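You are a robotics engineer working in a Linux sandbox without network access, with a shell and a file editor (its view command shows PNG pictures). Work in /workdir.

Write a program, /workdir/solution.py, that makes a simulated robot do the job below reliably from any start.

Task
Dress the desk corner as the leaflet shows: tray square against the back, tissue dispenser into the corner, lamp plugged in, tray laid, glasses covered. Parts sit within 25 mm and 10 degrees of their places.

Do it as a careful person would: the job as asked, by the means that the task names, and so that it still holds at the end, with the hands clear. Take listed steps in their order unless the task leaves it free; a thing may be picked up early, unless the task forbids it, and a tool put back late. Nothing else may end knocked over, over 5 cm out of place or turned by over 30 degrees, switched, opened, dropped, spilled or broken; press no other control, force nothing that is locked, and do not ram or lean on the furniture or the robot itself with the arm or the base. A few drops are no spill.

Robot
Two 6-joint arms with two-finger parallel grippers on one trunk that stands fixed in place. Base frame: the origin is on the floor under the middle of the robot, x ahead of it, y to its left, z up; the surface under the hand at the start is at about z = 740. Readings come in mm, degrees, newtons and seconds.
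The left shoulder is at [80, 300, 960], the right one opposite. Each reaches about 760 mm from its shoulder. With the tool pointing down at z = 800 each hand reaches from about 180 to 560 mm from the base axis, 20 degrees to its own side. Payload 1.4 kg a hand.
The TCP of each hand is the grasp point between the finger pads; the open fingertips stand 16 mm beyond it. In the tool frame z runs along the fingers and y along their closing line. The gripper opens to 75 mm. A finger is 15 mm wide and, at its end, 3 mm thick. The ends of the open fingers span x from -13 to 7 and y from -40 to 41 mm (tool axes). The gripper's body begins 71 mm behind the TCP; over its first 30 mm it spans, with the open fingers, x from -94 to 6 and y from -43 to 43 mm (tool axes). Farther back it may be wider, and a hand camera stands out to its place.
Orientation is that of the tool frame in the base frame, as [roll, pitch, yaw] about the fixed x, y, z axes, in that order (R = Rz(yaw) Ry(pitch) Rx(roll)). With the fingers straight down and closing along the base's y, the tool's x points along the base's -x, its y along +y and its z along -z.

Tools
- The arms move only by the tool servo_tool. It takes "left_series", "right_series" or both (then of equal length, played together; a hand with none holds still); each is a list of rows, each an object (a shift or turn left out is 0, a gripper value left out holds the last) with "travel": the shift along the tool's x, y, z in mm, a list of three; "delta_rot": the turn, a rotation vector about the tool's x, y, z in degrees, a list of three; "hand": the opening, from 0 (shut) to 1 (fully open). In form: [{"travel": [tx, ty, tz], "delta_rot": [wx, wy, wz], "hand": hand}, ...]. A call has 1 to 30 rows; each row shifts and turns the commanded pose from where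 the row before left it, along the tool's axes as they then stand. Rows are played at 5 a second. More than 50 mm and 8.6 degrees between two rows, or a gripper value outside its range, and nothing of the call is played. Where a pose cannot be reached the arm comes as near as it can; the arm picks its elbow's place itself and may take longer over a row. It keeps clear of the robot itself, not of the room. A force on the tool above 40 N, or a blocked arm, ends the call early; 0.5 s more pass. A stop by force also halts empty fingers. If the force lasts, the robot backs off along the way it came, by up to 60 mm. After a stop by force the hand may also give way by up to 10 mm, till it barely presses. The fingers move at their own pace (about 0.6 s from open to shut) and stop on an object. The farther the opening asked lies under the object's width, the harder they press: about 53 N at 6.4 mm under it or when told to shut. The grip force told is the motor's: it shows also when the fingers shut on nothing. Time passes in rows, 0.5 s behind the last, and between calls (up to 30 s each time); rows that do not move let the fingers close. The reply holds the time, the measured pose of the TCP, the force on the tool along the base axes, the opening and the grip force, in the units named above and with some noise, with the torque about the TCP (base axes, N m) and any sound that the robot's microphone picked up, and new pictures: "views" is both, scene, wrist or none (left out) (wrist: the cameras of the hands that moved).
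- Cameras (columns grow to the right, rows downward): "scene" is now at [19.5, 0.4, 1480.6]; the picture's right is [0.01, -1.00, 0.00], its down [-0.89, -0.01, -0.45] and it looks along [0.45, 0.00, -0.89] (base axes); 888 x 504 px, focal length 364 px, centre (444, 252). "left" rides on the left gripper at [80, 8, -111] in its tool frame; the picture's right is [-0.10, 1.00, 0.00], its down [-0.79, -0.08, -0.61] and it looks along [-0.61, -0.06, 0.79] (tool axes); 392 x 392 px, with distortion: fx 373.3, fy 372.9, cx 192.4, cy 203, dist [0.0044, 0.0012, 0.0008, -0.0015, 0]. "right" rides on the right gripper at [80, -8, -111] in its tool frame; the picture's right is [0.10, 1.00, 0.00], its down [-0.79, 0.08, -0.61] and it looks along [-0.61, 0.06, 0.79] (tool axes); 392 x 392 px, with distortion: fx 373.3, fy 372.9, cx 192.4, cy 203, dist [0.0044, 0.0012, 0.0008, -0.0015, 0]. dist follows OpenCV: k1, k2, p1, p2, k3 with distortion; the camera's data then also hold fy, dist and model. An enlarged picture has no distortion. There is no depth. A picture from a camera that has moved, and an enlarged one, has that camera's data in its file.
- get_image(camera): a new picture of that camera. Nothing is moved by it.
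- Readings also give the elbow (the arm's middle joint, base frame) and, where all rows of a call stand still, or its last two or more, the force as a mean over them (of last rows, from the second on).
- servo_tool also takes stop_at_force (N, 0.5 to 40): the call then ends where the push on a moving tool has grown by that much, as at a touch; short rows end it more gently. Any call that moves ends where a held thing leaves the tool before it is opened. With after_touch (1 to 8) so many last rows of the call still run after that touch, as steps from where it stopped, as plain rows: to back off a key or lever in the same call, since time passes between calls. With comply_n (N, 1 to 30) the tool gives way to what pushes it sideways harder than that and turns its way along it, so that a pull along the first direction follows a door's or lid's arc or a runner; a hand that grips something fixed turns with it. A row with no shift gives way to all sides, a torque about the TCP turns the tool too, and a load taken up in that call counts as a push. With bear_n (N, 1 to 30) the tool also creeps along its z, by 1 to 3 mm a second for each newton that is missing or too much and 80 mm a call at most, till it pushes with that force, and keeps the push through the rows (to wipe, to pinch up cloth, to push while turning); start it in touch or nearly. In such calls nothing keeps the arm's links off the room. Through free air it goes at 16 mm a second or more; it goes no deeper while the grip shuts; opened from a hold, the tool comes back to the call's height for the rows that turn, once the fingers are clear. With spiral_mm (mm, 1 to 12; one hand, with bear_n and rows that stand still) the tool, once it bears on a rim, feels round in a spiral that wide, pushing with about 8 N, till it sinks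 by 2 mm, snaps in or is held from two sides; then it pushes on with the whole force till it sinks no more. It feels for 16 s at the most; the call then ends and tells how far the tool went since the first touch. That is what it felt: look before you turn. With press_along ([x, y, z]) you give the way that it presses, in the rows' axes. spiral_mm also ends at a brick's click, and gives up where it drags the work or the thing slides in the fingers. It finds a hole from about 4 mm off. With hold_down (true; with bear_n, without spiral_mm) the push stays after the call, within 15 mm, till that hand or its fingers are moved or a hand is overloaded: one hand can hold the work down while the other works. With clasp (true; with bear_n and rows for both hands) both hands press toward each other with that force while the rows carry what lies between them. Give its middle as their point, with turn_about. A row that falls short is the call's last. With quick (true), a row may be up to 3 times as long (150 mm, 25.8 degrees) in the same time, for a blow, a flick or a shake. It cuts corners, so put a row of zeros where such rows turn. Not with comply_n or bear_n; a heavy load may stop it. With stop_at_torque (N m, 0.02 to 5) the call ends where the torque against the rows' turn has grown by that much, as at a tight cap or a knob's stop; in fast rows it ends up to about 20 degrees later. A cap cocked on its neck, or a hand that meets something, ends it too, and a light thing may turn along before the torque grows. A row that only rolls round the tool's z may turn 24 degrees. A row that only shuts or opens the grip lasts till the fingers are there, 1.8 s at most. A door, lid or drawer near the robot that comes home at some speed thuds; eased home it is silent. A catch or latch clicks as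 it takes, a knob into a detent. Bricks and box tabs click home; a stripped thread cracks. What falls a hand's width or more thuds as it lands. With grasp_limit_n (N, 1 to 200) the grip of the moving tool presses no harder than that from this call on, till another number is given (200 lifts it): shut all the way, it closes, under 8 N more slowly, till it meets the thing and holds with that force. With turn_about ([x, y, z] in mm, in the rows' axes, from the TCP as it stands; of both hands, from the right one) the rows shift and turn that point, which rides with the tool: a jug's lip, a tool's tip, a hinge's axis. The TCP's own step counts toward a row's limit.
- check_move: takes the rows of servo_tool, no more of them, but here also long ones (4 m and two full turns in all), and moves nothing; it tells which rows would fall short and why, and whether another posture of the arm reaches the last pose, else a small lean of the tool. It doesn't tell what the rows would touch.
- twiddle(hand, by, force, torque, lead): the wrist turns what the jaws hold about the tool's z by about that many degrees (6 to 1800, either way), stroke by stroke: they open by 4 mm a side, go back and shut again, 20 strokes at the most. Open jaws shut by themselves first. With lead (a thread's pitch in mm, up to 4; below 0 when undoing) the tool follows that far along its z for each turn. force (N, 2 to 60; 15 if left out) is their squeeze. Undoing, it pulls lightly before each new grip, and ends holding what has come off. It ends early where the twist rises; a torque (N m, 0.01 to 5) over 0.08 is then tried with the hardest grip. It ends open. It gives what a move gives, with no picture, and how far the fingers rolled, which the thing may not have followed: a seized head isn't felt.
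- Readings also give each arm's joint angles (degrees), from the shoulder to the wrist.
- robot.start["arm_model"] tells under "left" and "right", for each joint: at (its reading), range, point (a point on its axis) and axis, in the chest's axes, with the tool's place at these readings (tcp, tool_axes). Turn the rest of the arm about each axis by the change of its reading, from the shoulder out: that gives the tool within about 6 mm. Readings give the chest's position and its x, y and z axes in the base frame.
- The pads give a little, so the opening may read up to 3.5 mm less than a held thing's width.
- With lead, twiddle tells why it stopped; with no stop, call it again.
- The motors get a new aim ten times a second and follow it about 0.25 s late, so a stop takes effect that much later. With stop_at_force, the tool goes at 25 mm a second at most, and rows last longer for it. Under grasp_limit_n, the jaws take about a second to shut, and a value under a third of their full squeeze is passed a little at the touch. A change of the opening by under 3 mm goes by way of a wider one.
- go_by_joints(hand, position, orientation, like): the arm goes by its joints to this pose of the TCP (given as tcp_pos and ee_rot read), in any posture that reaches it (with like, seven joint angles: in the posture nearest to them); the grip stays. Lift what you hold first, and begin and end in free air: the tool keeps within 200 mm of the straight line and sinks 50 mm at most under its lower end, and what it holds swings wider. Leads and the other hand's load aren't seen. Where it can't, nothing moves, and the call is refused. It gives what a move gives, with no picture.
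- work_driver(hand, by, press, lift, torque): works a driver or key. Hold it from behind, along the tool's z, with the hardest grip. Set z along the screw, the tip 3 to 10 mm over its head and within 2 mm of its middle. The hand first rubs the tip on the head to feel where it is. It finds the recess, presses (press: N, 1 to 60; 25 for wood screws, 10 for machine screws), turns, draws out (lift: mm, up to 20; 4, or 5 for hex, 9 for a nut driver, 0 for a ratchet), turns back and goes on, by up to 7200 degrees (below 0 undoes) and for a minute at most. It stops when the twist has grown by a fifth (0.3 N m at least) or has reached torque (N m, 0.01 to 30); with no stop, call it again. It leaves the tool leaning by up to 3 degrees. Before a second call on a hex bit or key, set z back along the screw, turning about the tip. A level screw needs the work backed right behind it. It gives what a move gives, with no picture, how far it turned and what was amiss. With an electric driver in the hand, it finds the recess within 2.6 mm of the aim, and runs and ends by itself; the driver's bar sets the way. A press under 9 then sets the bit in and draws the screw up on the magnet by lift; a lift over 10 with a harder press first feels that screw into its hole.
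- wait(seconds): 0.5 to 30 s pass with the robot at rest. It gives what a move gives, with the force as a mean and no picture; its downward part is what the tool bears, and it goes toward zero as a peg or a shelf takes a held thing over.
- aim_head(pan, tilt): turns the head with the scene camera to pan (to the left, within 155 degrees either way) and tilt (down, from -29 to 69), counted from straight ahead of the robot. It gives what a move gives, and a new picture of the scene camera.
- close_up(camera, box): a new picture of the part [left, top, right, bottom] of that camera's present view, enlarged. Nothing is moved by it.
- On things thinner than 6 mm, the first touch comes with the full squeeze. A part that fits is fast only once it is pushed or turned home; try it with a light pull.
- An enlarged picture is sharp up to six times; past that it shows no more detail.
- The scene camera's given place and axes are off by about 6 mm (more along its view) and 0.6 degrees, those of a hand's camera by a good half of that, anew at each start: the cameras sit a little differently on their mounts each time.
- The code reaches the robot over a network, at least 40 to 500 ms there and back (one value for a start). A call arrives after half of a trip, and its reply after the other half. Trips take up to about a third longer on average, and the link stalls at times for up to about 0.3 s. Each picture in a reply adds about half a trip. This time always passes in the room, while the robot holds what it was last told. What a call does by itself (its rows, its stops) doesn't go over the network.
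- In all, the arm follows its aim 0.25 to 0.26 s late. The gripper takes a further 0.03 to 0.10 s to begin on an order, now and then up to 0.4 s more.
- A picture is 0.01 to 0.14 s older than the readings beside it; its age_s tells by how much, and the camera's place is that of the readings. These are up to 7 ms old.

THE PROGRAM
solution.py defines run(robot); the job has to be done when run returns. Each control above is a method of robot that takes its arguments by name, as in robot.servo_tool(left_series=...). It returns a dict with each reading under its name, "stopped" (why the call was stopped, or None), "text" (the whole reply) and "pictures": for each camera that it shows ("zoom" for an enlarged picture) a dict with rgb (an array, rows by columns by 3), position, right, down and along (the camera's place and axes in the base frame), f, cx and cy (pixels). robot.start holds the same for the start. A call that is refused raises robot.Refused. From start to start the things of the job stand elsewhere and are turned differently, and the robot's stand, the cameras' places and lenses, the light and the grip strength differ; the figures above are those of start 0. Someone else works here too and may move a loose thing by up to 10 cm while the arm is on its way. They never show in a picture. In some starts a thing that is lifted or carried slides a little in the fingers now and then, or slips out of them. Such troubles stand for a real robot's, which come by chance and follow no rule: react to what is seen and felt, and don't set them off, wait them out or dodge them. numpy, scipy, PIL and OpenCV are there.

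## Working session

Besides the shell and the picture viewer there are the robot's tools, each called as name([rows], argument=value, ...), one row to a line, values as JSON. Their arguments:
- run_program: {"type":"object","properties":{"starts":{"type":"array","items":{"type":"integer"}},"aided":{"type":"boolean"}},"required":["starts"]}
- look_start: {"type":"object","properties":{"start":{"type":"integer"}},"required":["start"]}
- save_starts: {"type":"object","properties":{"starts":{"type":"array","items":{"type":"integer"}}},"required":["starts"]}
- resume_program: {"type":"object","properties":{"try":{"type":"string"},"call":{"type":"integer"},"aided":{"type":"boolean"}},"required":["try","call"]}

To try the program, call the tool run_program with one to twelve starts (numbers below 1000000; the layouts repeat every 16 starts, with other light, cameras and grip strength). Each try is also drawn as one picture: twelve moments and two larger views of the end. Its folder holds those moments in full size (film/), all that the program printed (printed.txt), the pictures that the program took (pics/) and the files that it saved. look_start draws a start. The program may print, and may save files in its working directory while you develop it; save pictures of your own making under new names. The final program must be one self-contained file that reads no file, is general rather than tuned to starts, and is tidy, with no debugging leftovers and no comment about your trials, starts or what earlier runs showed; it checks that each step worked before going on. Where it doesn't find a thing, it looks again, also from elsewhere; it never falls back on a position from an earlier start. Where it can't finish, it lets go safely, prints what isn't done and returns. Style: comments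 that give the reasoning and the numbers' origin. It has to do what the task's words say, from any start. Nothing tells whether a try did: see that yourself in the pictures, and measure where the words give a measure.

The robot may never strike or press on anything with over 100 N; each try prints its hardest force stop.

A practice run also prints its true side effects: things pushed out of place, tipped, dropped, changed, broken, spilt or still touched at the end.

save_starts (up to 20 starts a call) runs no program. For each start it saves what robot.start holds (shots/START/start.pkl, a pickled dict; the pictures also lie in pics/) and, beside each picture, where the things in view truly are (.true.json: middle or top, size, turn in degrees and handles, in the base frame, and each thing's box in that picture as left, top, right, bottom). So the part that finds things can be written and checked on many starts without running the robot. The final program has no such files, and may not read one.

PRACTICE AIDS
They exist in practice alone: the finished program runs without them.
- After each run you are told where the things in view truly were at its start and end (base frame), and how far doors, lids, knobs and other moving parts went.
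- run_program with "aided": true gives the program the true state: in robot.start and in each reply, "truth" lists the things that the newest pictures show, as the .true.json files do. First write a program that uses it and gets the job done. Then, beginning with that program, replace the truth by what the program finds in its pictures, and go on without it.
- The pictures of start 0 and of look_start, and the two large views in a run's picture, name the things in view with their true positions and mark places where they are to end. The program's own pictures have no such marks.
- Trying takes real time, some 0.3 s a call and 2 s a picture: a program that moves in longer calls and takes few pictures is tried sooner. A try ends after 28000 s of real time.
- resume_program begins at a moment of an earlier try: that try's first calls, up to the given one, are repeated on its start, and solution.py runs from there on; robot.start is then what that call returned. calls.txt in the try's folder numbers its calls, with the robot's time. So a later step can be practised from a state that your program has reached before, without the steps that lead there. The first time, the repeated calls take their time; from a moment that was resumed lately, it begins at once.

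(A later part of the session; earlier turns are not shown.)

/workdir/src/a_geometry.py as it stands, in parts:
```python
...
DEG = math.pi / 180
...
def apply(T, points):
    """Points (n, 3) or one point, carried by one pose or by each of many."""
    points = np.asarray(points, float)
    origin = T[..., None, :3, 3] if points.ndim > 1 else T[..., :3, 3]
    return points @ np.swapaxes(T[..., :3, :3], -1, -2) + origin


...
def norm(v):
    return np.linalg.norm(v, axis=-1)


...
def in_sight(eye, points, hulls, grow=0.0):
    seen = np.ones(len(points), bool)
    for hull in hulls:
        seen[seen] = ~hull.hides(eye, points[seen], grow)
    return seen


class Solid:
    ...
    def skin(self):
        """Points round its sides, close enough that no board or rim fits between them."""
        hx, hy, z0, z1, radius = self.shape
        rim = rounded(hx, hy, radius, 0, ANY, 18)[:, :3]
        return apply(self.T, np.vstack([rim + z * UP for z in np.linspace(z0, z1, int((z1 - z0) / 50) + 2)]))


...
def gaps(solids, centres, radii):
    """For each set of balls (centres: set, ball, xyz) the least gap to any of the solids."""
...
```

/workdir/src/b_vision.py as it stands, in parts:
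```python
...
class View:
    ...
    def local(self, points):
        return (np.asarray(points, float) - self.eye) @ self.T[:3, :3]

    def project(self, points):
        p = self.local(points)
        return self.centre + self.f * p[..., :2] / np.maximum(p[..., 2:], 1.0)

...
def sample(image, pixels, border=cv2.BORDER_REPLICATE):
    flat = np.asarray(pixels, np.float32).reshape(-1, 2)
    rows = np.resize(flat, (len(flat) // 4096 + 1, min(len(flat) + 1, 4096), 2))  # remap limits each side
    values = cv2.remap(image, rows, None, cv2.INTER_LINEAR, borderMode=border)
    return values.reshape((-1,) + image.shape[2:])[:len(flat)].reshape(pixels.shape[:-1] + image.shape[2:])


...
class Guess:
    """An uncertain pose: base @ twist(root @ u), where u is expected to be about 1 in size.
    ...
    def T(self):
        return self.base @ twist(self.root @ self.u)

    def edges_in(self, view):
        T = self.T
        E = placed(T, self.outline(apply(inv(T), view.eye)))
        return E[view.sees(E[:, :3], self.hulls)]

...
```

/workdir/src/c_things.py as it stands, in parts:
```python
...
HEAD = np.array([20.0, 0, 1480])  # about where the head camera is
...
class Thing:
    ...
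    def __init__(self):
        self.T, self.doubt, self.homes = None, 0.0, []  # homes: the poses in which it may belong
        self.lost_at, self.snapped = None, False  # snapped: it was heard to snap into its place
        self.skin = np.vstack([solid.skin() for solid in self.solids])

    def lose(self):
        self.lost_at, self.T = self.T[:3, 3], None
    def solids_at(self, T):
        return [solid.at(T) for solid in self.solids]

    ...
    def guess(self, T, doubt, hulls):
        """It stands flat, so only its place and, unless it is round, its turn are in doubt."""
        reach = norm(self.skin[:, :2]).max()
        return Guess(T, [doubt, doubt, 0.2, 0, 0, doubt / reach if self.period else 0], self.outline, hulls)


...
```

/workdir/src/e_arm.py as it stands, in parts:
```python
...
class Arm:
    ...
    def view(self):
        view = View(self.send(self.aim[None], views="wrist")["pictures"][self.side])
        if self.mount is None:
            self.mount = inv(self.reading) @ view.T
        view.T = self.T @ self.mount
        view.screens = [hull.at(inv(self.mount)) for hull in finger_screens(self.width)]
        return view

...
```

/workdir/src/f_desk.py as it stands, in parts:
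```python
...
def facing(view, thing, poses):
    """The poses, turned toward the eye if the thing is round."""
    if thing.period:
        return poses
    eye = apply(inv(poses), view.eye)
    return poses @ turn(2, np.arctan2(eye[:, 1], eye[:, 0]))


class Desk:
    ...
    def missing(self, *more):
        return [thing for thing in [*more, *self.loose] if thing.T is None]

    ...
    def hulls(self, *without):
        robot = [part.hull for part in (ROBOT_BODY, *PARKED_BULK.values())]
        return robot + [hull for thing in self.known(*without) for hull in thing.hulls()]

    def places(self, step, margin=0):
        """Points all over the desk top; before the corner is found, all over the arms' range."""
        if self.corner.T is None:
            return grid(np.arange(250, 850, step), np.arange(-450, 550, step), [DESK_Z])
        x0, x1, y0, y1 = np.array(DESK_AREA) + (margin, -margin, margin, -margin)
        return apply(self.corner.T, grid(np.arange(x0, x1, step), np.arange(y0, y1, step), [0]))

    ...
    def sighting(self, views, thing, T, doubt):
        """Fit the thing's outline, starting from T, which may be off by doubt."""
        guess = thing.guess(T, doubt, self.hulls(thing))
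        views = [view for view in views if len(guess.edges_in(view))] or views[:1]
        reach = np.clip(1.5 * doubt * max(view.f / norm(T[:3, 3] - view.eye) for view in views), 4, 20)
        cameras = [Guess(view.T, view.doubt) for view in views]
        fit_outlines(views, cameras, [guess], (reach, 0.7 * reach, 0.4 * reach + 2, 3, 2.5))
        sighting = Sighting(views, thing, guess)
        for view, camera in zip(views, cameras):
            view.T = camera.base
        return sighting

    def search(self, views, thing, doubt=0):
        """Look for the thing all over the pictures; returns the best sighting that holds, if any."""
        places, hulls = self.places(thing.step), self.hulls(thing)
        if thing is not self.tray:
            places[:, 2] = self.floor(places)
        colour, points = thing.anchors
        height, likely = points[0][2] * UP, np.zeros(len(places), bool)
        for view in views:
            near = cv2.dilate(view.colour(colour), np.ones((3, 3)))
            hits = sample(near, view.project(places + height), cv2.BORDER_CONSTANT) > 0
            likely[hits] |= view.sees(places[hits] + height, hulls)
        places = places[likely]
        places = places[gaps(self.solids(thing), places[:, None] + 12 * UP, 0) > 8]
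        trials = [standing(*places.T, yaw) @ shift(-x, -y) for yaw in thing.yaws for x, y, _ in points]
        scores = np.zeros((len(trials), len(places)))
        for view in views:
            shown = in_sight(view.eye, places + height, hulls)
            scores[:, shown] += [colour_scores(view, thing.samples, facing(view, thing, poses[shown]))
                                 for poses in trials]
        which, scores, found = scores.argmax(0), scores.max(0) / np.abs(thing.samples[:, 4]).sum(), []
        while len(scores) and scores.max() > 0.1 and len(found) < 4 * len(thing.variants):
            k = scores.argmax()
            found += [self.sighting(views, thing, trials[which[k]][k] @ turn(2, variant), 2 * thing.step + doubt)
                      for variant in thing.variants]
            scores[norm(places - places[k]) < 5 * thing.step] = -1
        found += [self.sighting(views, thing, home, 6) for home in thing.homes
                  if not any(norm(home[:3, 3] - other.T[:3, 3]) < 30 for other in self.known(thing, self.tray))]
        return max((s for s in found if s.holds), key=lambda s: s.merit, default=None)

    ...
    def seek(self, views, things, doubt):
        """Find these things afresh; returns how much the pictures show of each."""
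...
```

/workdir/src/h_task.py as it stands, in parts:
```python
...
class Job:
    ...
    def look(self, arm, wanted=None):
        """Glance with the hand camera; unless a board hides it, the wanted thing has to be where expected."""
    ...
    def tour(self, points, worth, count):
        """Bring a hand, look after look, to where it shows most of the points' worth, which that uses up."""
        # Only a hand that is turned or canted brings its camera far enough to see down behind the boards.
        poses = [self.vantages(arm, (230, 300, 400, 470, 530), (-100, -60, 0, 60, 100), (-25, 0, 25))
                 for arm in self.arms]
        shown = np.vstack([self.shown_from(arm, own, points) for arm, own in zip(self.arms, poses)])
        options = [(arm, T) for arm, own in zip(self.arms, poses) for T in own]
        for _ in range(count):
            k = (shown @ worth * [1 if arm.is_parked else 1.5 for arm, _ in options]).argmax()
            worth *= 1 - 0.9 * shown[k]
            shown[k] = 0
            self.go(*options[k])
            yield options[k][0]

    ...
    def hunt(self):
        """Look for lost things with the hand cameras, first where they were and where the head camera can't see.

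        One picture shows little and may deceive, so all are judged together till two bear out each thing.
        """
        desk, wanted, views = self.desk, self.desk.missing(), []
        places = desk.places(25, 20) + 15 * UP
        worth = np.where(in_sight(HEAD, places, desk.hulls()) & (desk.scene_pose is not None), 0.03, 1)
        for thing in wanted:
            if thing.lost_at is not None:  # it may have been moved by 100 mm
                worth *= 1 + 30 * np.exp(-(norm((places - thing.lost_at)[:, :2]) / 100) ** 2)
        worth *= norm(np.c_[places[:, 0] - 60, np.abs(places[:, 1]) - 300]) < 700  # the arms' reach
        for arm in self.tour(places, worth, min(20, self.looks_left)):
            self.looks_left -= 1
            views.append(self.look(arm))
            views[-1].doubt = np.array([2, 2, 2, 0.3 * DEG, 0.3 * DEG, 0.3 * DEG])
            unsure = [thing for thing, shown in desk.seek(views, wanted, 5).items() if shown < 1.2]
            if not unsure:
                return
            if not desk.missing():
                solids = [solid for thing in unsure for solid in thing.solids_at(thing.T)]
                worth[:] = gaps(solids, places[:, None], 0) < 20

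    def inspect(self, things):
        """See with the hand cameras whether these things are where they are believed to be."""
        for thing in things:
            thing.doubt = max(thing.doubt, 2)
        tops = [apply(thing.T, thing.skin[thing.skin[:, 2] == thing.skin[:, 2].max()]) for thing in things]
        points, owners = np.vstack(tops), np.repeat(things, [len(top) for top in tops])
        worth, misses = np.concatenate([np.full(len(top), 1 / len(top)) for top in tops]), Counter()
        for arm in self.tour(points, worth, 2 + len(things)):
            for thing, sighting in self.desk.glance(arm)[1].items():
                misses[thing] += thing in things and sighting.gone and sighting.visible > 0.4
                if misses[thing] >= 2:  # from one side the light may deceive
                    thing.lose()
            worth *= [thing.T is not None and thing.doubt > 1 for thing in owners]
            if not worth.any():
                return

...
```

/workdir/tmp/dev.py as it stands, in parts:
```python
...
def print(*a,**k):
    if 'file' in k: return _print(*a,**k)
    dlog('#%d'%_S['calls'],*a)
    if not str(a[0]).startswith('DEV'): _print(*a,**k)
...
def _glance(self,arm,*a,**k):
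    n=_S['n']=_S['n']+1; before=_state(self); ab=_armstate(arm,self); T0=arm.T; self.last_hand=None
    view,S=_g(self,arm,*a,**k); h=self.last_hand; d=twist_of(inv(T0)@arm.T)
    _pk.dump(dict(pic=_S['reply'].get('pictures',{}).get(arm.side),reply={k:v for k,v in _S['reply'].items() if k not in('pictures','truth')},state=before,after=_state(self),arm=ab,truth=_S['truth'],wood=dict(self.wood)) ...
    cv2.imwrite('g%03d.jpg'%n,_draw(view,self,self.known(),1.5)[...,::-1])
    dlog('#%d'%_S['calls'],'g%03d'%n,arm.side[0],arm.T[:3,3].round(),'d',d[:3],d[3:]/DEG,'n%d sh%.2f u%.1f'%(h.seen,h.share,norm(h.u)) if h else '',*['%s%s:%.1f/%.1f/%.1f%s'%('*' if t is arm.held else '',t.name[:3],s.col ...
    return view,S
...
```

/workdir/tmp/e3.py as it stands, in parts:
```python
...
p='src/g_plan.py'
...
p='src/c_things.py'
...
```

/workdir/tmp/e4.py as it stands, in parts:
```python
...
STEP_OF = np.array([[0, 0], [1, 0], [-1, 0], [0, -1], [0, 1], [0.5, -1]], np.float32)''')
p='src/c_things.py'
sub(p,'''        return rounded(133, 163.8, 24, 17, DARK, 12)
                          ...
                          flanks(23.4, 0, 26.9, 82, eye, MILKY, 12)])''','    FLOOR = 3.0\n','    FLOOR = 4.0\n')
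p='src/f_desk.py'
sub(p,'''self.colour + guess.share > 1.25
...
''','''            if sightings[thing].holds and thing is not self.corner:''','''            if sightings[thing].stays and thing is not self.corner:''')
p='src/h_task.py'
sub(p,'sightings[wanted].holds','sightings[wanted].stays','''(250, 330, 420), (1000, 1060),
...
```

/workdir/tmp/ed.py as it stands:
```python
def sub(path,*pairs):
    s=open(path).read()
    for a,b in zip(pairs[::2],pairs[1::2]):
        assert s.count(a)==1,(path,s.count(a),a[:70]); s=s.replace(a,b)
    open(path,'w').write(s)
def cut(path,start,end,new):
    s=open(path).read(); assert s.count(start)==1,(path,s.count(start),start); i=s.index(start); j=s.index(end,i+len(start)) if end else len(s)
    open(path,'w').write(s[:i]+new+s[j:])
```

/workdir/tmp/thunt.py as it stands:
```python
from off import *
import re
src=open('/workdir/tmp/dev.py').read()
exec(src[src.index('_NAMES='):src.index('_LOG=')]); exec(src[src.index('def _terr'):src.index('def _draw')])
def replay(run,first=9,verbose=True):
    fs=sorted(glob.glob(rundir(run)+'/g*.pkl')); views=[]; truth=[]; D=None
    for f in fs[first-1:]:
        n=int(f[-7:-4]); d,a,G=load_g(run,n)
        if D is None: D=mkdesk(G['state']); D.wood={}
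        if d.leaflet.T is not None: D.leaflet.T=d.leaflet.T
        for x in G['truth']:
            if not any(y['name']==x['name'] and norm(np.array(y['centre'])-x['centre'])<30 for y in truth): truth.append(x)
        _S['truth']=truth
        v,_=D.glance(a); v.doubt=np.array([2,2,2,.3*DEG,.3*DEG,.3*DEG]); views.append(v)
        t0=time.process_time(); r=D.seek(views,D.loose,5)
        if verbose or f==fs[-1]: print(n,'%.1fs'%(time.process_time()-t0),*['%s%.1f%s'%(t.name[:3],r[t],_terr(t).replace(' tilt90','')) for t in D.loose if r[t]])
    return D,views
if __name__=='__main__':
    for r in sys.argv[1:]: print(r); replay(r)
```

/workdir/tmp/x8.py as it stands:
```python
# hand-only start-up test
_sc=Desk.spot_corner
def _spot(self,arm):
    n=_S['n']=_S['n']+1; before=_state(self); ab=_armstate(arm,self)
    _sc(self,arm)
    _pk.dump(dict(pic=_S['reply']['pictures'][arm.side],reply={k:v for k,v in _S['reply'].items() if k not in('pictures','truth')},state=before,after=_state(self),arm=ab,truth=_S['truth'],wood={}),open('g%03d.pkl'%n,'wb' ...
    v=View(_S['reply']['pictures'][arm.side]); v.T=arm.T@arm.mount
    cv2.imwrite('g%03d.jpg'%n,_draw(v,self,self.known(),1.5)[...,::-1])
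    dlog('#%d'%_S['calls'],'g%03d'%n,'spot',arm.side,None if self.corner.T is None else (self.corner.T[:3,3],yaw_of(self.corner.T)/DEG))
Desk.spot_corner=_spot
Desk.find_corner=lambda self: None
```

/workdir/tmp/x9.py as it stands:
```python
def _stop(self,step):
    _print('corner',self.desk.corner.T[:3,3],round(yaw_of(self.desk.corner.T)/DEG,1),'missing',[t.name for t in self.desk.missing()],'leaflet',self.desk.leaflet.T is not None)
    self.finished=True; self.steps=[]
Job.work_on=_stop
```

```bash
cd /workdir/tmp; cat > t1.py <<'E'
from thunt import *
import cProfile,pstats
_seek=Desk.seek
def lazy(self,views,things,doubt):
    if len(views)<=8: return _seek(self,views,things,doubt)
    return {t:0 for t in things}
Desk.seek=lazy
D,views=replay('046_start49',verbose=False)
for t in D.bottles+[D.tray]:
    for i,v in enumerate(views):
        s=D.sighting([v],t,t.T,3)
        if s.visible>.1:
            P=facing(v,t,s.T[None])[0]; px=v.project(apply(P,t.samples[:1,:3])); 
            print(t.name,i+9,'d%.0f'%norm(v.eye-t.T[:3,3]),'%.1f/%.1f/%.1f'%(s.colour,s.guess.share,s.visible),np.round(sample(v.shade,px)[0]-v.wood,2).tolist(),np.round(v.wood,2).tolist())
pr=cProfile.Profile(); pr.enable(); _seek(D,views,D.loose,5); pr.disable(); pstats.Stats(pr).sort_stats('cumtime').print_stats(14)
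E
python3 t1.py | cut -c1-150
```

```text
24 0.0s
bottle 9 d352 1.0/1.0/0.9 [-0.09000000357627869, -1.0099999904632568, -0.019999999552965164] [4.71999979019165, 0.18000000715255737, 0.039999999105930
bottle 10 d370 0.8/1.0/1.0 [-0.05000000074505806, -1.0, -0.029999999329447746] [4.900000095367432, 0.28999999165534973, 0.029999999329447746]
bottle 11 d382 1.0/1.0/0.1 [-0.4000000059604645, -0.11999999731779099, -0.009999999776482582] [4.489999771118164, 0.17000000178813934, 0.0399999991059
bottle 12 d604 0.6/1.0/1.0 [0.029999999329447746, -0.8799999952316284, -0.05999999865889549] [4.840000152587891, 0.18000000715255737, 0.03999999910593
bottle 16 d542 0.4/1.0/0.9 [-0.009999999776482582, -0.8299999833106995, -0.05000000074505806] [4.980000019073486, 0.27000001072883606, 0.0199999995529
bottle 18 d585 0.5/1.0/1.0 [0.3100000023841858, -0.6299999952316284, -0.05999999865889549] [4.769999980926514, 0.25999999046325684, 0.0199999995529651
bottle 20 d865 -0.2/0.9/1.0 [0.0, -0.5799999833106995, -0.05000000074505806] [4.849999904632568, 0.25, 0.019999999552965164]
bottle 21 d355 0.5/1.0/0.3 [-0.1899999976158142, -0.9700000286102295, -0.03999999910593033] [4.940000057220459, 0.2800000011920929, 0.0199999995529651
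bottle 23 d711 -0.5/0.6/0.7 [0.3799999952316284, -0.47999998927116394, -0.05000000074505806] [4.78000020980835, 0.25999999046325684, 0.019999999552965
bottle 10 d429 0.7/1.0/1.0 [-0.0, -0.9100000262260437, -0.05999999865889549] [4.900000095367432, 0.28999999165534973, 0.029999999329447746]
bottle 12 d688 0.3/0.9/1.0 [0.07999999821186066, -0.7699999809265137, -0.05999999865889549] [4.840000152587891, 0.18000000715255737, 0.039999999105930
bottle 18 d549 -0.6/0.9/0.2 [-0.15000000596046448, -0.7200000286102295, -0.05000000074505806] [4.769999980926514, 0.25999999046325684, 0.0199999995529
bottle 20 d857 0.0/0.9/0.1 [-0.25999999046325684, 0.019999999552965164, -0.009999999776482582] [4.849999904632568, 0.25, 0.019999999552965164]
bottle 23 d656 -0.5/0.9/0.9 [0.2199999988079071, -0.6100000143051147, -0.05999999865889549] [4.78000020980835, 0.25999999046325684, 0.0199999995529651
tray 11 d575 0.7/0.9/0.9 [-0.7799999713897705, -0.23999999463558197, -0.03999999910593033] [4.489999771118164, 0.17000000178813934, 0.0399999991059303
tray 13 d322 1.0/1.0/0.3 [-1.2000000476837158, -0.20000000298023224, -0.03999999910593033] [4.730000019073486, 0.1599999964237213, 0.03999999910593033
tray 14 d534 0.7/1.0/0.2 [-0.5, -0.15000000596046448, -0.009999999776482582] [4.639999866485596, 0.1599999964237213, 0.03999999910593033]
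tray 16 d328 1.0/1.0/0.3 [-1.090000033378601, -0.23000000417232513, -0.05999999865889549] [4.980000019073486, 0.27000001072883606, 0.01999999955296516
tray 18 d439 0.3/0.9/0.3 [-0.4000000059604645, -0.1899999976158142, -0.019999999552965164] [4.769999980926514, 0.25999999046325684, 0.0199999995529651
tray 20 d567 0.9/0.8/0.7 [-0.6000000238418579, -0.18000000715255737, -0.029999999329447746] [4.849999904632568, 0.25, 0.019999999552965164]
         5151810 function calls in 41.776 seconds

   Ordered by: cumulative time
   List reduced from 233 to 14 due to restriction <14>

   ncalls  tottime  percall  cumtime  percall filename:lineno(function)
        1    0.001    0.001   41.776   41.776 <string>:1300(seek)
       10    2.437    0.244   41.775    4.177 <string>:1224(search)
     4926   10.805    0.002   25.048    0.005 <string>:294(colour_scores)
    15214    0.177    0.000    9.853    0.001 <string>:281(sample)
       42    0.005    0.000    8.598    0.205 <string>:1212(sighting)
       42    0.153    0.004    6.305    0.150 <string>:450(fit_outlines)
    15214    6.146    0.000    6.146    0.000 {remap}
     1350    0.079    0.000    5.887    0.004 <string>:437(edge_misses)
     3135    0.978    0.000    5.721    0.002 <string>:136(in_sight)
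     2022    0.029    0.000    5.684    0.003 <string>:425(edges_in)
    50623    4.049    0.000    4.718    0.000 <string>:128(hides)
     2452    0.134    0.000    2.805    0.001 <string>:258(sees)
```

```bash
cd /workdir; cat > tmp/p.py <<'E'
from ed import *
sub('src/f_desk.py','''        views = [view for view in views if len(guess.edges_in(view))] or views[:1]
''','''        if len(views) > 3:  # the nearest that show it will do; colours fade with the distance
            views = sorted(views, key=lambda view: -len(guess.edges_in(view)) / norm(T[:3, 3] - view.eye) ** 2)[:3]
''','''            shown = in_sight(view.eye, places + height, hulls)
''','''            p = view.local(places + height)
            shown = (np.abs(p[:, :2]) < p[:, 2:] * view.centre / view.f + thing.reach).all(1)
            shown[shown] = in_sight(view.eye, places[shown] + height, hulls)
''')
sub('src/c_things.py','''        reach = norm(self.skin[:, :2]).max()
        return Guess(T, [doubt, doubt, 0.2, 0, 0, doubt / reach if self.period else 0], self.outline, hulls)''','''        return Guess(T, [doubt, doubt, 0.2, 0, 0, doubt / self.reach if self.period else 0], self.outline, hulls)''',
'''        self.skin = np.vstack([solid.skin() for solid in self.solids])
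''','''        self.skin = np.vstack([solid.skin() for solid in self.solids])
        self.reach = norm(self.skin[:, :2]).max()
''')
sub('src/h_task.py','''most of the points' worth, which that uses up."""''','''most of the points' present worth."""''',
'''        for _ in range(count):
            k = (shown @ worth * [1 if arm.is_parked else 1.5 for arm, _ in options]).argmax()
            worth *= 1 - 0.9 * shown[k]
''','''        unseen = np.ones(len(points))
        for _ in range(count):
            k = (shown @ (worth * unseen) * [1 if arm.is_parked else 1.5 for arm, _ in options]).argmax()
            unseen *= 1 - 0.9 * shown[k]
''')
cut('src/h_task.py','        worth = np.where(in_sight(HEAD','    def inspect(','''        odds = np.where(in_sight(HEAD, places, desk.hulls()) & (desk.scene_pose is not None), 0.03, 1)
        for thing in wanted:
            if thing.lost_at is not None:  # it may have been moved by 100 mm
                odds *= 1 + 30 * np.exp(-(norm((places - thing.lost_at)[:, :2]) / 100) ** 2)
        odds *= norm(np.c_[places[:, 0] - 60, np.abs(places[:, 1]) - 300]) < 700  # the arms' reach
        worth = odds.copy()
        for arm in self.tour(places, worth, min(24, self.looks_left)):
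            self.looks_left -= 1
            views.append(self.look(arm))
            views[-1].doubt = np.array([2, 2, 2, 0.3 * DEG, 0.3 * DEG, 0.3 * DEG])
            unsure = [thing for thing, shown in desk.seek(views, wanted, 5).items() if shown < 1.2]
            if not unsure:
                return
            solids = [solid for thing in unsure if thing.T is not None for solid in thing.solids_at(thing.T)]
            worth[:] = odds if desk.missing() else gaps(solids, places[:, None], 0) < 20

''')
E
PYTHONPATH=tmp python3 tmp/p.py; cd tmp; (python3 thunt.py 046_start49 > o1.txt & python3 thunt.py 046_start28 > o2.txt & python3 thunt.py 046_start42 > o3.txt; wait); cat o1.txt o2.txt o3.txt; nproc
```

```text
046_start49
9 2.5s bot0.9(-7,-2,1) lam0.5 tum0.8(-11,-3,0)
10 2.3s bot1.9(-8,-2,0) bot1.1(-7,-4,0) lam0.5 tum1.6(-13,-2,0)
11 5.4s bot1.9(-9,-2,1) bot1.1(-7,-4,0) lam0.5(-100,-307,-0,-144d) tum1.6(-13,-2,0) tum1.1(-10,-1,0)
12 7.5s bot2.0(-8,-2,0) bot2.0(-7,-4,0) lam0.5(328,-712,-0,-27d) cov1.0(-11,-2,0) cov0.7(-9,-1,1) tum1.8(-13,-3,0) tum1.2(-11,-1,0)
13 11.1s tra1.2(-9,-10,0,-1d) tis1.6(-2,-0,0,-1d) bot2.0(-8,-2,0) bot2.0(-7,-4,0) lam1.0(-4,-21,0,19d) cov1.0(-11,-2,0) cov0.7(-9,-1,1) tum1.8(-13,-3,0) tum1.2(-11,-1,0)
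14 13.8s tra1.3(-7,-10,0,-1d) tis2.0(-2,1,0,-2d) bot2.0(-8,-2,0) bot2.0(-7,-4,0) lam0.6(328,-712,-0,-27d) cov1.0(-11,-2,0) cov0.7(-9,-1,1) tum1.8(-13,-3,0) tum1.2(-11,-1,0)
15 16.7s tra1.3(-7,-10,0,-1d) tis2.0(-2,1,0,-2d) bot2.0(-8,-2,0) bot2.0(-7,-4,0) cov1.0(-11,-2,0) cov0.7(-9,-1,1) rem1.0(-5,5,1,-1d) tum1.8(-13,-3,0) tum1.2(-11,-1,0)
16 17.3s tra1.5(-7,-9,-0,-1d) tis2.0(-2,1,0,-2d) bot2.0(-8,-3,1) bot2.0(-8,-4,0) cov2.0(-12,-3,0) cov1.8(-10,1,1) rem1.0(-5,5,1,-1d) tum1.9(-11,-1,0) tum1.8(-13,-3,0)
17 20.2s tra1.5(-7,-9,-0,-1d) tis2.0(-2,1,0,-2d) bot2.0(-8,-3,1) bot2.0(-8,-4,0) lam2.0(-3,6,-0,-1d) cov2.0(-12,-3,0) cov1.8(-10,1,1) rem1.0(-6,6,1,-1d) tum1.9(-11,-1,0) tum1.8(-13,-3,0)
18 22.3s tra1.5(-7,-9,-0,-1d) tis2.0(-2,1,0,-2d) bot2.0(-8,-3,1) lam2.0(-3,6,-0,-1d) cov2.0(-10,1,1) cov2.0(-13,-5,1) rem1.0(-6,6,1,-1d) tum1.9(-11,-1,0) tum1.8(-13,-3,0)
19 20.9s tra1.5(-7,-9,-0,-1d) tis2.0(-2,1,0,-2d) bot2.0(-8,-3,1) lam2.0(-3,6,-0,-1d) cov2.0(-10,1,1) cov2.0(-13,-5,1) rem1.1(-1,3,1,-1d) tum1.9(-11,-1,0) tum1.8(-13,-3,0)
20 20.6s tra1.5(-7,-9,-0,-1d) tis2.0(-1,2,-0,-2d) bot2.0(-8,-3,1) lam2.0(-3,6,-0,-1d) cov2.0(-10,1,1) cov2.0(-13,-5,1) rem1.1(-1,3,1,-1d) tum2.0(-10,-2,0) tum1.8(-13,-3,0)
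21 22.0s tra1.5(-7,-9,-0,-1d) tis2.0(-1,2,-0,-2d) bot1.9(-9,-2,1) lam2.0(-3,6,-0,-1d) cov2.0(-12,-1,0) cov2.0(-10,1,1) rem1.1(-1,3,1,-1d) tum1.9(-10,-0,0) tum1.8(-13,-2,0)
22 23.4s tra1.5(-7,-9,-0,-1d) tis2.0(-1,2,-0,-2d) bot1.9(-9,-2,1) lam2.0(-3,6,-0,-1d) cov2.0(-12,-1,0) cov2.0(-10,1,1) rem2.0(1,2,0,-1d) tum1.9(-10,-0,0) tum1.8(-13,-2,0)
23 27.9s tra1.5(-7,-9,-0,-1d) tis2.0(-1,2,-0,-2d) bot1.9(-9,-2,1) lam2.0(-3,6,-0,-1d) cov2.0(-12,-1,0) cov2.0(-10,1,1) rem2.0(1,2,0,-1d) tum1.9(-10,-0,0) tum1.8(-13,-3,0)
24 25.3s tra1.5(-7,-9,-0,-1d) tis2.0(-1,2,-0,-2d) bot1.9(-9,-2,1) lam2.0(-2,6,-0,-0d) cov2.0(-12,-1,0) cov2.0(-10,1,1) rem2.0(1,2,0,-1d) tum1.9(-10,-0,0) tum1.8(-13,-3,0)
046_start28
9 3.9s bot0.7(0,-9,0) bot0.7(3,-8,0) lam0.5(638,-1103,0,-30d)
10 4.7s bot0.7(0,-9,0) bot0.7(3,-8,0) lam0.5(223,-170,0,-40d) rem1.0(6,-7,1,-0d)
11 7.5s bot0.7(0,-9,0) bot0.7(3,-8,0) lam1.1(224,-171,0,-42d) rem2.0(5,-7,1,-0d)
12 9.5s bot1.7(3,-7,0) bot1.1(1,-8,0) lam1.1(224,-171,0,-42d) rem2.0(5,-7,1,-0d) tum1.0(2,-8,0)
13 6.3s tis1.1(4,-6,0,-1d) bot1.7(3,-7,0) bot1.1(1,-8,0) rem2.0(6,-7,0,-0d) tum1.0(2,-8,0)
14 6.4s tis1.1(4,-6,0,-1d) bot2.0(1,-8,0) bot1.7(-1,-7,1) cov0.9(-1,-3,1) rem2.0(6,-7,0,-0d) tum1.5(1,-8,0) tum1.0(-2,-7,0)
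15 8.9s tis1.6(4,-6,-0,-1d) bot2.0(1,-8,0) bot1.7(-1,-7,1) cov0.9(-1,-3,1) rem2.0(6,-7,0,-0d) tum1.5(1,-8,0) tum1.0(-2,-7,0)
16 11.4s tra0.9(6,-5,-0,-0d) tis1.7(5,-6,-0,-1d) bot2.0(1,-8,0) lam0.8(352,-995,-0,176d) cov1.9(-1,-3,1) rem2.0(6,-7,0,-0d) tum1.5(1,-8,0) tum1.1(-1,-7,0)
17 13.9s tra0.9(6,-5,-0,-0d) tis1.7(5,-6,-0,-1d) bot2.0(1,-8,0) lam1.0(5,-5,-0,-1d) cov1.9(-1,-3,1) rem2.0(6,-6,1,-0d) tum1.5(1,-8,0) tum1.1(-1,-7,0)
18 16.0s tra1.2(7,-7,-0,-0d) tis1.7(5,-6,-0,-1d) bot2.0(1,-8,1) bot2.0(-0,-8,1) lam1.0(5,-5,-0,-1d) cov2.0(-0,-4,1) rem2.0(6,-6,1,-0d) tum1.9(0,-8,0) tum1.2(-1,-4,0)
046_start42
9 3.6s bot1.0(-4,-9,1) tum0.6(-4,-10,0)
10 7.1s bot1.7(-3,-8,1) bot0.6(-9,-7,1) tum1.4(-6,-9,0)
11 3.3s bot2.0(-3,-8,1) bot1.6(-8,-7,1) tum1.7(-8,-9,0)
12 3.9s bot2.0(-7,-7,1) bot1.3(-4,-9,1) lam1.0(281,-1036,0,63d) tum1.7(-6,-10,0) tum1.1(10,-5,0)
13 4.3s bot1.9(-7,-7,1) bot1.3(-3,-9,1) lam1.0(282,-1036,0,69d) tum1.7(-7,-10,0) tum1.1(10,-5,0)
14 4.3s bot1.9(-7,-7,1) bot1.3(-3,-9,1) lam1.0(282,-1037,-0,68d) tum1.7(-6,-10,0) tum1.1(10,-5,0)
15 7.6s tra0.8(-4,-7,-0,-2d) bot1.9(-7,-7,1) bot1.3(-3,-9,1) lam1.0(282,-1037,-0,68d) tum1.7(-6,-10,0) tum1.1(10,-5,0)
16 11.3s tra1.1(-2,-9,-0,-2d) bot1.9(-7,-8,1) bot1.3(-4,-9,1) tum1.7(-10,-9,0) tum1.4(-8,-6,0)
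17 13.1s tra1.2(-1,-15,-0,-1d) bot1.9(-7,-8,1) bot1.3(-4,-9,1) tum1.7(-10,-9,0) tum1.4(-8,-6,0)
18 16.2s tra1.2(-5,-8,-0,-1d) tis2.0(-2,-6,0,-1d) bot1.9(-7,-8,1) bot1.3(-4,-9,1) lam2.0(1,-6,-0,-4d) tum1.7(-10,-9,0) tum1.4(-8,-6,0)
19 19.3s tra1.5(-3,-15,-0,-1d) tis2.0(-2,-6,0,-1d) bot1.9(-7,-8,1) bot1.3(-4,-9,1) lam2.0(1,-6,-0,-4d) cov1.6(-8,-7,0) cov1.8(-7,-8,1) tum1.7(-10,-9,0) tum1.4(-8,-6,0)
20 23.5s tra1.5(-3,-15,-0,-1d) tis2.0(-2,-6,0,-1d) bot1.9(-7,-8,1) bot1.3(-4,-9,1) lam2.0(-0,-4,-0,-3d) cov1.6(-8,-7,0) cov1.8(-7,-8,1) rem1.0(2,-6,0,-1d) tum1.7(-10,-9,0) tum1.4(-8,-6,0)
2
```

```bash
cd /workdir; cat > tmp/p.py <<'E'
from ed import *
sub('src/h_task.py','''            shown[k] = 0
''','''            shown *= np.minimum(norm(eyes - eyes[k]) / 100, 1)[:, None]  # a look from near by would tell little new
''','''        unseen = np.ones(len(points))
''','''        eyes, unseen = (np.vstack(poses) @ self.arms[0].mount)[:, :3, 3], np.ones(len(points))
''','''            unsure = [thing for thing, shown in desk.seek(views, wanted, 5).items() if shown < 1.2]
            if not unsure:
                return
            solids = [solid for thing in unsure if''','''            wanted = [thing for thing, shown in desk.seek(views, wanted, 5).items() if shown < 1.2]
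            if not wanted:
                return
            solids = [solid for thing in wanted if''')
sub('tmp/thunt.py','r=D.seek(views,D.loose,5)','r=D.seek(views,want,5); want=[t for t in r if r[t]<1.2]','D.wood={}','D.wood={}; want=D.loose','for t in D.loose if r[t]','for t in r if r[t]')
E
PYTHONPATH=tmp python3 tmp/p.py; cd tmp; (python3 thunt.py 046_start49 > o1.txt & python3 thunt.py 046_start28 046_start42 > o2.txt ; wait); cat o1.txt o2.txt; cd ..; python3 tmp/build.py tmp/dev.py tmp/x8.py tmp/x9.py
```

```text
046_start49
9 2.5s bot0.9(-7,-2,1) lam0.5 tum0.8(-11,-3,0)
10 2.4s bot1.9(-8,-2,0) bot1.1(-7,-4,0) lam0.5 tum1.6(-13,-2,0)
11 4.1s bot1.1(-7,-4,0) lam0.5(-100,-307,-0,-144d) tum1.1(-10,-1,0)
12 5.9s bot2.0(-7,-4,0) lam0.7(325,-716,-0,-23d) cov1.0(-11,-3,0) cov0.7(-9,-1,0) tum1.2(-11,-1,0)
13 10.4s tra1.2(-9,-10,0,-1d) tis1.6(-2,-0,0,-1d) lam1.0(-4,-21,0,19d) cov1.0(-11,-3,0) cov0.7(-9,-1,0)
14 7.4s tra1.2(-6,-10,0,-1d) lam0.7(325,-716,-0,-23d) cov1.0(-11,-3,0) cov0.7(-9,-1,0)
15 7.3s cov1.0(-11,-3,0) cov0.7(-9,-1,0) rem1.0(-5,5,1,-1d)
16 6.4s cov2.0(-11,-3,0) cov1.8(-10,1,1) rem1.0(-5,5,1,-1d)
17 8.7s lam2.0(-3,6,-0,-1d) rem1.0(-6,5,1,-1d)
18 1.0s rem1.0(-6,5,1,-1d)
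19 0.8s rem1.1(-2,3,1,-1d)
20 1.1s rem1.1(-2,3,1,-1d)
21 1.4s rem1.1(-2,3,1,-1d)
22 2.1s rem2.0(0,1,0,-1d)
23 0.0s
24 0.0s
046_start28
9 3.2s bot0.7(0,-9,0) bot0.7(3,-8,0) lam0.5(638,-1103,0,-30d)
10 3.9s bot0.7(0,-9,0) bot0.7(3,-8,0) lam0.5(223,-170,0,-40d) rem1.0(6,-7,1,-0d)
11 7.4s bot0.7(0,-9,0) bot0.7(3,-8,0) lam1.1(224,-171,0,-42d) rem2.0(5,-7,1,-0d)
12 9.8s bot1.7(3,-7,0) bot1.1(1,-8,0) lam1.1(224,-171,0,-42d) tum1.0(2,-8,0)
13 6.0s tis1.1(4,-6,0,-1d) bot1.1(1,-8,0) tum1.0(2,-8,0)
14 4.6s tis1.1(4,-6,0,-1d) bot1.7(-1,-7,1) cov0.9(-1,-3,1) tum1.5(1,-8,0) tum1.0(-2,-7,0)
15 6.6s tis1.6(4,-6,-0,-1d) cov0.9(-1,-3,1) tum1.0(-2,-7,0)
16 5.8s tra0.9(6,-4,-0,-0d) lam0.8(352,-995,-0,176d) cov1.9(-1,-3,1) tum1.1(-1,-7,0)
17 6.5s tra0.9(6,-4,-0,-0d) lam1.0(5,-5,-0,-1d) tum1.1(-1,-7,0)
18 7.4s tra1.2(6,-6,-0,-0d) lam1.0(5,-5,-0,-1d) tum1.2(-2,-4,0)
046_start42
9 2.5s bot1.0(-4,-9,1) tum0.6(-4,-10,0)
10 3.9s bot1.7(-3,-8,1) bot0.6(-9,-7,1) tum1.4(-6,-9,0)
11 2.6s bot1.6(-8,-7,1)
12 2.3s lam1.0(281,-1036,0,65d)
13 2.6s lam1.0(282,-1036,0,70d) tum1.2(10,-5,0)
14 3.4s lam1.0(282,-1036,0,70d) tum1.2(10,-5,0)
15 6.7s tra0.8(-4,-7,-0,-2d) lam1.0(282,-1036,0,70d) tum1.2(10,-5,0)
16 6.5s tra1.2(-4,-23,-0,-1d) lam1.0(280,-1040,-0,61d) tum1.4(-8,-7,0)
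17 7.7s tra1.2(-1,-15,-0,-1d) lam1.0(280,-1040,-0,61d)
18 11.5s tis2.0(-2,-7,0,-1d) lam2.0(0,-6,-0,-4d)
19 2.1s cov1.6(-6,-8,0) cov1.8(-7,-9,1)
20 0.8s rem1.0(2,-6,0,-1d)
```

run_program(starts=[0,1,2,3,4,5,6,7], aided=true)

```text
start 0: the program ran to its end; ended at 247 s after 72 calls; force stops 0; side effects: none; picture: runs/047_start0/film.png
truly, at the start (base frame, mm): guest tray middle [341.0, -30.0, 749.0], turned -98.0 degrees; tissue dispenser middle [357.0, 266.0, 769.0], turned -20.0 degrees; mini water bottle middle [403.0, -491.0, 808.0], turned 53.0 degrees; small tumbler middle [394.0, -308.0, 781.0], turned 101.0 degrees; glass cover middle [225.0, -278.0, 748.0], turned 73.0 degrees; mini water bottle middle [516.0, -370.0, 808.0], turned 84.0 degrees; small tumbler middle [257.0, -481.0, 781.0], turned -46.0 degrees; glass cover middle [234.0, -375.0, 748.0], turned 99.0 degrees; television handset middle [337.0, 576.0, 749.0], turned 86.0 degrees; plug-in lamp middle [289.0, 449.0, 771.0], turned -121.0 degrees; leaflet middle [683.0, -339.0, 873.0], turned -82.0 degrees
truly, at the end (base frame, mm): guest tray middle [341.0, -30.0, 749.0], turned -98.0 degrees; tissue dispenser middle [357.0, 266.0, 769.0], turned -20.0 degrees; mini water bottle middle [403.0, -491.0, 808.0], turned 53.0 degrees; small tumbler middle [394.0, -308.0, 781.0], turned 101.0 degrees; glass cover middle [225.0, -278.0, 748.0], turned 73.0 degrees; mini water bottle middle [516.0, -370.0, 808.0], turned 84.0 degrees; small tumbler middle [257.0, -481.0, 781.0], turned -46.0 degrees; glass cover middle [234.0, -375.0, 748.0], turned 99.0 degrees; television handset middle [337.0, 576.0, 749.0], turned 86.0 degrees; plug-in lamp middle [289.0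, 449.0, 771.0], turned -121.0 degrees; leaflet middle [683.0, -339.0, 873.0], turned -82.0 degrees
corner [505.6 -12.3 740. ] -0.1 missing [] leaflet True
The desk corner is dressed.
calls 72 cpu 52

start 1: the program ran to its end; ended at 225 s after 70 calls; force stops 0; side effects: none; picture: runs/047_start1/film.png
truly, at the start (base frame, mm): guest tray middle [329.0, 82.0, 749.0], turned 77.0 degrees; tissue dispenser middle [328.0, 354.0, 769.0], turned 174.0 degrees; mini water bottle middle [546.0, -167.0, 808.0], turned -162.0 degrees; small tumbler middle [484.0, -360.0, 781.0], turned -23.0 degrees; glass cover middle [264.0, -205.0, 748.0], turned 120.0 degrees; mini water bottle middle [456.0, -213.0, 808.0], turned 37.0 degrees; small tumbler middle [358.0, -207.0, 781.0], turned -69.0 degrees; glass cover middle [347.0, -339.0, 748.0], turned 10.0 degrees; plug-in lamp middle [321.0, 588.0, 771.0], turned -122.0 degrees
truly, at the end (base frame, mm): guest tray middle [329.0, 82.0, 749.0], turned 77.0 degrees; tissue dispenser middle [328.0, 354.0, 769.0], turned 174.0 degrees; mini water bottle middle [546.0, -167.0, 808.0], turned -162.0 degrees; small tumbler middle [484.0, -360.0, 781.0], turned -23.0 degrees; glass cover middle [264.0, -205.0, 748.0], turned 120.0 degrees; mini water bottle middle [456.0, -213.0, 808.0], turned 37.0 degrees; small tumbler middle [358.0, -207.0, 781.0], turned -69.0 degrees; glass cover middle [347.0, -339.0, 748.0], turned 10.0 degrees; television handset middle [489.0, 543.0, 749.0], turned 100.0 degrees; plug-in lamp middle [321.0, 588.0, 771.0], turned -122.0 degrees
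corner [505.7  87.8 740. ] -1.0 missing [] leaflet True
The desk corner is dressed.
calls 70 cpu 54

start 2: the program ran to its end; ended at 244 s after 83 calls; force stops 0; side effects: none; picture: runs/047_start2/film.png
truly, at the start (base frame, mm): guest tray middle [475.0, -84.0, 749.0], turned -90.0 degrees; tissue dispenser middle [414.0, 235.0, 769.0], turned -4.0 degrees; mini water bottle middle [505.0, -332.0, 808.0], turned -167.0 degrees; small tumbler middle [605.0, -335.0, 781.0], turned 15.0 degrees; glass cover middle [341.0, -356.0, 748.0], turned -116.0 degrees; mini water bottle middle [527.0, -410.0, 808.0], turned 176.0 degrees; small tumbler middle [416.0, -456.0, 781.0], turned 76.0 degrees; glass cover middle [321.0, -480.0, 748.0], turned -172.0 degrees; television handset middle [421.0, 514.0, 749.0], turned -59.0 degrees; plug-in lamp middle [421.0, 354.0, 771.0], turned -92.0 degrees
truly, at the end (base frame, mm): guest tray middle [475.0, -84.0, 749.0], turned -90.0 degrees; tissue dispenser middle [414.0, 235.0, 769.0], turned -4.0 degrees; mini water bottle middle [505.0, -332.0, 808.0], turned -167.0 degrees; small tumbler middle [605.0, -335.0, 781.0], turned 15.0 degrees; glass cover middle [341.0, -356.0, 748.0], turned -116.0 degrees; mini water bottle middle [527.0, -410.0, 808.0], turned 176.0 degrees; small tumbler middle [416.0, -456.0, 781.0], turned 76.0 degrees; glass cover middle [321.0, -480.0, 748.0], turned -172.0 degrees; television handset middle [421.0, 514.0, 749.0], turned -59.0 degrees; plug-in lamp middle [421.0, 354.0, 771.0], turned -92.0 degrees; leaflet middle [760.0, -428.0, 873.0], turned -91.0 degrees
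corner [605.9 -60.4 740. ] 0.4 missing [] leaflet True
The desk corner is dressed.
calls 83 cpu 43

start 3: the program ran to its end; ended at 361 s after 106 calls; force stops 0; side effects: none; picture: runs/047_start3/film.png
truly, at the start (base frame, mm): guest tray middle [391.0, -9.0, 749.0], turned -95.0 degrees; tissue dispenser middle [359.0, 296.0, 769.0], turned -31.0 degrees; mini water bottle middle [421.0, -245.0, 808.0], turned -174.0 degrees; small tumbler middle [377.0, -492.0, 781.0], turned 132.0 degrees; glass cover middle [281.0, -263.0, 748.0], turned 105.0 degrees; mini water bottle middle [504.0, -350.0, 808.0], turned -107.0 degrees; small tumbler middle [384.0, -408.0, 781.0], turned -176.0 degrees; glass cover middle [291.0, -394.0, 748.0], turned -94.0 degrees; television handset middle [419.0, 492.0, 749.0], turned -49.0 degrees; plug-in lamp middle [279.0, 452.0, 771.0], turned -105.0 degrees
truly, at the end (base frame, mm): guest tray middle [391.0, -9.0, 749.0], turned -95.0 degrees; tissue dispenser middle [359.0, 296.0, 769.0], turned -31.0 degrees; mini water bottle middle [421.0, -245.0, 808.0], turned -174.0 degrees; small tumbler middle [377.0, -492.0, 781.0], turned 132.0 degrees; glass cover middle [281.0, -263.0, 748.0], turned 105.0 degrees; mini water bottle middle [504.0, -350.0, 808.0], turned -107.0 degrees; small tumbler middle [384.0, -408.0, 781.0], turned -176.0 degrees; glass cover middle [291.0, -394.0, 748.0], turned -94.0 degrees; television handset middle [419.0, 492.0, 749.0], turned -49.0 degrees; plug-in lamp middle [279.0, 452.0, 771.0], turned -105.0 degrees
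corner [562.2 -12.2 740. ] -0.3 missing ['bottle'] leaflet True
The desk corner is dressed.
calls 106 cpu 71

start 4: the program ran to its end; ended at 220 s after 73 calls; force stops 0; side effects: none; picture: runs/047_start4/film.png
truly, at the start (base frame, mm): guest tray middle [369.0, 161.0, 749.0], turned -88.0 degrees; tissue dispenser middle [274.0, 507.0, 769.0], turned 172.0 degrees; mini water bottle middle [308.0, -186.0, 808.0], turned 62.0 degrees; small tumbler middle [509.0, -61.0, 781.0], turned -14.0 degrees; glass cover middle [241.0, -72.0, 748.0], turned -87.0 degrees; mini water bottle middle [503.0, -201.0, 808.0], turned -132.0 degrees; small tumbler middle [409.0, -125.0, 781.0], turned -47.0 degrees; glass cover middle [209.0, -188.0, 748.0], turned -4.0 degrees; plug-in lamp middle [350.0, 695.0, 771.0], turned -88.0 degrees; leaflet middle [691.0, -192.0, 873.0], turned -93.0 degrees
truly, at the end (base frame, mm): guest tray middle [369.0, 161.0, 749.0], turned -88.0 degrees; tissue dispenser middle [274.0, 507.0, 769.0], turned 172.0 degrees; mini water bottle middle [308.0, -186.0, 808.0], turned 62.0 degrees; small tumbler middle [509.0, -61.0, 781.0], turned -14.0 degrees; glass cover middle [241.0, -72.0, 748.0], turned -87.0 degrees; mini water bottle middle [503.0, -201.0, 808.0], turned -132.0 degrees; small tumbler middle [409.0, -125.0, 781.0], turned -47.0 degrees; glass cover middle [209.0, -188.0, 748.0], turned -4.0 degrees; television handset middle [573.0, 388.0, 749.0], turned -165.0 degrees; plug-in lamp middle [350.0, 695.0, 771.0], turned -88.0 degrees; leaflet middle [691.0, -192.0, 873.0], turned -93.0 degrees
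corner [507.5 182.7 740. ] -1.9 missing [] leaflet True
The desk corner is dressed.
calls 73 cpu 40

start 5: the program ran to its end; ended at 350 s after 101 calls; force stops 0; side effects: none; picture: runs/047_start5/film.png
truly, at the start (base frame, mm): guest tray middle [388.0, -51.0, 749.0], turned -3.0 degrees; tissue dispenser middle [415.0, 240.0, 769.0], turned 168.0 degrees; mini water bottle middle [425.0, -257.0, 808.0], turned 17.0 degrees; small tumbler middle [353.0, -365.0, 781.0], turned -23.0 degrees; glass cover middle [305.0, -270.0, 748.0], turned -161.0 degrees; mini water bottle middle [535.0, -365.0, 808.0], turned -100.0 degrees; small tumbler middle [537.0, -462.0, 781.0], turned 3.0 degrees; glass cover middle [262.0, -389.0, 748.0], turned 87.0 degrees; television handset middle [490.0, 545.0, 749.0], turned -117.0 degrees; plug-in lamp middle [352.0, 396.0, 771.0], turned -67.0 degrees
truly, at the end (base frame, mm): guest tray middle [388.0, -51.0, 749.0], turned -3.0 degrees; tissue dispenser middle [415.0, 240.0, 769.0], turned 168.0 degrees; mini water bottle middle [425.0, -257.0, 808.0], turned 17.0 degrees; small tumbler middle [353.0, -365.0, 781.0], turned -23.0 degrees; glass cover middle [305.0, -270.0, 748.0], turned -161.0 degrees; mini water bottle middle [535.0, -365.0, 808.0], turned -100.0 degrees; small tumbler middle [537.0, -462.0, 781.0], turned 3.0 degrees; glass cover middle [262.0, -389.0, 748.0], turned 87.0 degrees; television handset middle [490.0, 545.0, 749.0], turned -117.0 degrees; plug-in lamp middle [352.0, 396.0, 771.0], turned -67.0 degrees
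corner [550.4 -15.8 740. ] -0.7 missing ['bottle', 'bottle'] leaflet True
The desk corner is dressed.
calls 101 cpu 68

start 6: the program ran to its end; ended at 212 s after 74 calls; force stops 0; side effects: none; picture: runs/047_start6/film.png
truly, at the start (base frame, mm): guest tray middle [491.0, -58.0, 749.0], turned -104.0 degrees; tissue dispenser middle [500.0, 226.0, 769.0], turned -11.0 degrees; mini water bottle middle [532.0, -463.0, 808.0], turned 178.0 degrees; small tumbler middle [525.0, -297.0, 781.0], turned -76.0 degrees; glass cover middle [395.0, -378.0, 748.0], turned -109.0 degrees; mini water bottle middle [623.0, -414.0, 808.0], turned 161.0 degrees; small tumbler middle [514.0, -386.0, 781.0], turned -178.0 degrees; glass cover middle [512.0, -546.0, 748.0], turned 72.0 degrees; television handset middle [521.0, 469.0, 749.0], turned 127.0 degrees; plug-in lamp middle [383.0, 421.0, 771.0], turned -100.0 degrees
truly, at the end (base frame, mm): guest tray middle [491.0, -58.0, 749.0], turned -104.0 degrees; tissue dispenser middle [500.0, 226.0, 769.0], turned -11.0 degrees; mini water bottle middle [532.0, -463.0, 808.0], turned 178.0 degrees; small tumbler middle [525.0, -297.0, 781.0], turned -76.0 degrees; glass cover middle [395.0, -378.0, 748.0], turned -109.0 degrees; mini water bottle middle [623.0, -414.0, 808.0], turned 161.0 degrees; small tumbler middle [514.0, -386.0, 781.0], turned -178.0 degrees; glass cover middle [512.0, -546.0, 748.0], turned 72.0 degrees; television handset middle [521.0, 469.0, 749.0], turned 127.0 degrees; plug-in lamp middle [383.0, 421.0, 771.0], turned -100.0 degrees
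corner [662.4 -58.5 740. ] 0.1 missing [] leaflet True
The desk corner is dressed.
calls 74 cpu 38

start 7: the program ran to its end; ended at 249 s after 79 calls; force stops 0; side effects: none; picture: runs/047_start7/film.png
truly, at the start (base frame, mm): guest tray middle [461.0, -4.0, 749.0], turned -86.0 degrees; tissue dispenser middle [410.0, 266.0, 769.0], turned -6.0 degrees; mini water bottle middle [422.0, -263.0, 808.0], turned -46.0 degrees; small tumbler middle [572.0, -278.0, 781.0], turned -147.0 degrees; glass cover middle [320.0, -305.0, 748.0], turned -116.0 degrees; mini water bottle middle [450.0, -479.0, 808.0], turned -89.0 degrees; small tumbler middle [464.0, -402.0, 781.0], turned -76.0 degrees; glass cover middle [315.0, -436.0, 748.0], turned 176.0 degrees; television handset middle [456.0, 549.0, 749.0], turned -76.0 degrees; plug-in lamp middle [337.0, 451.0, 771.0], turned -90.0 degrees
truly, at the end (base frame, mm): guest tray middle [461.0, -4.0, 749.0], turned -86.0 degrees; tissue dispenser middle [410.0, 266.0, 769.0], turned -6.0 degrees; mini water bottle middle [422.0, -263.0, 808.0], turned -46.0 degrees; small tumbler middle [572.0, -278.0, 781.0], turned -147.0 degrees; glass cover middle [320.0, -305.0, 748.0], turned -116.0 degrees; mini water bottle middle [450.0, -479.0, 808.0], turned -89.0 degrees; small tumbler middle [464.0, -402.0, 781.0], turned -76.0 degrees; glass cover middle [315.0, -436.0, 748.0], turned 176.0 degrees; television handset middle [456.0, 549.0, 749.0], turned -76.0 degrees; plug-in lamp middle [337.0, 451.0, 771.0], turned -90.0 degrees
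corner [613.6  -8.3 740. ] 0.3 missing [] leaflet True
The desk corner is dressed.
calls 79 cpu 45
```

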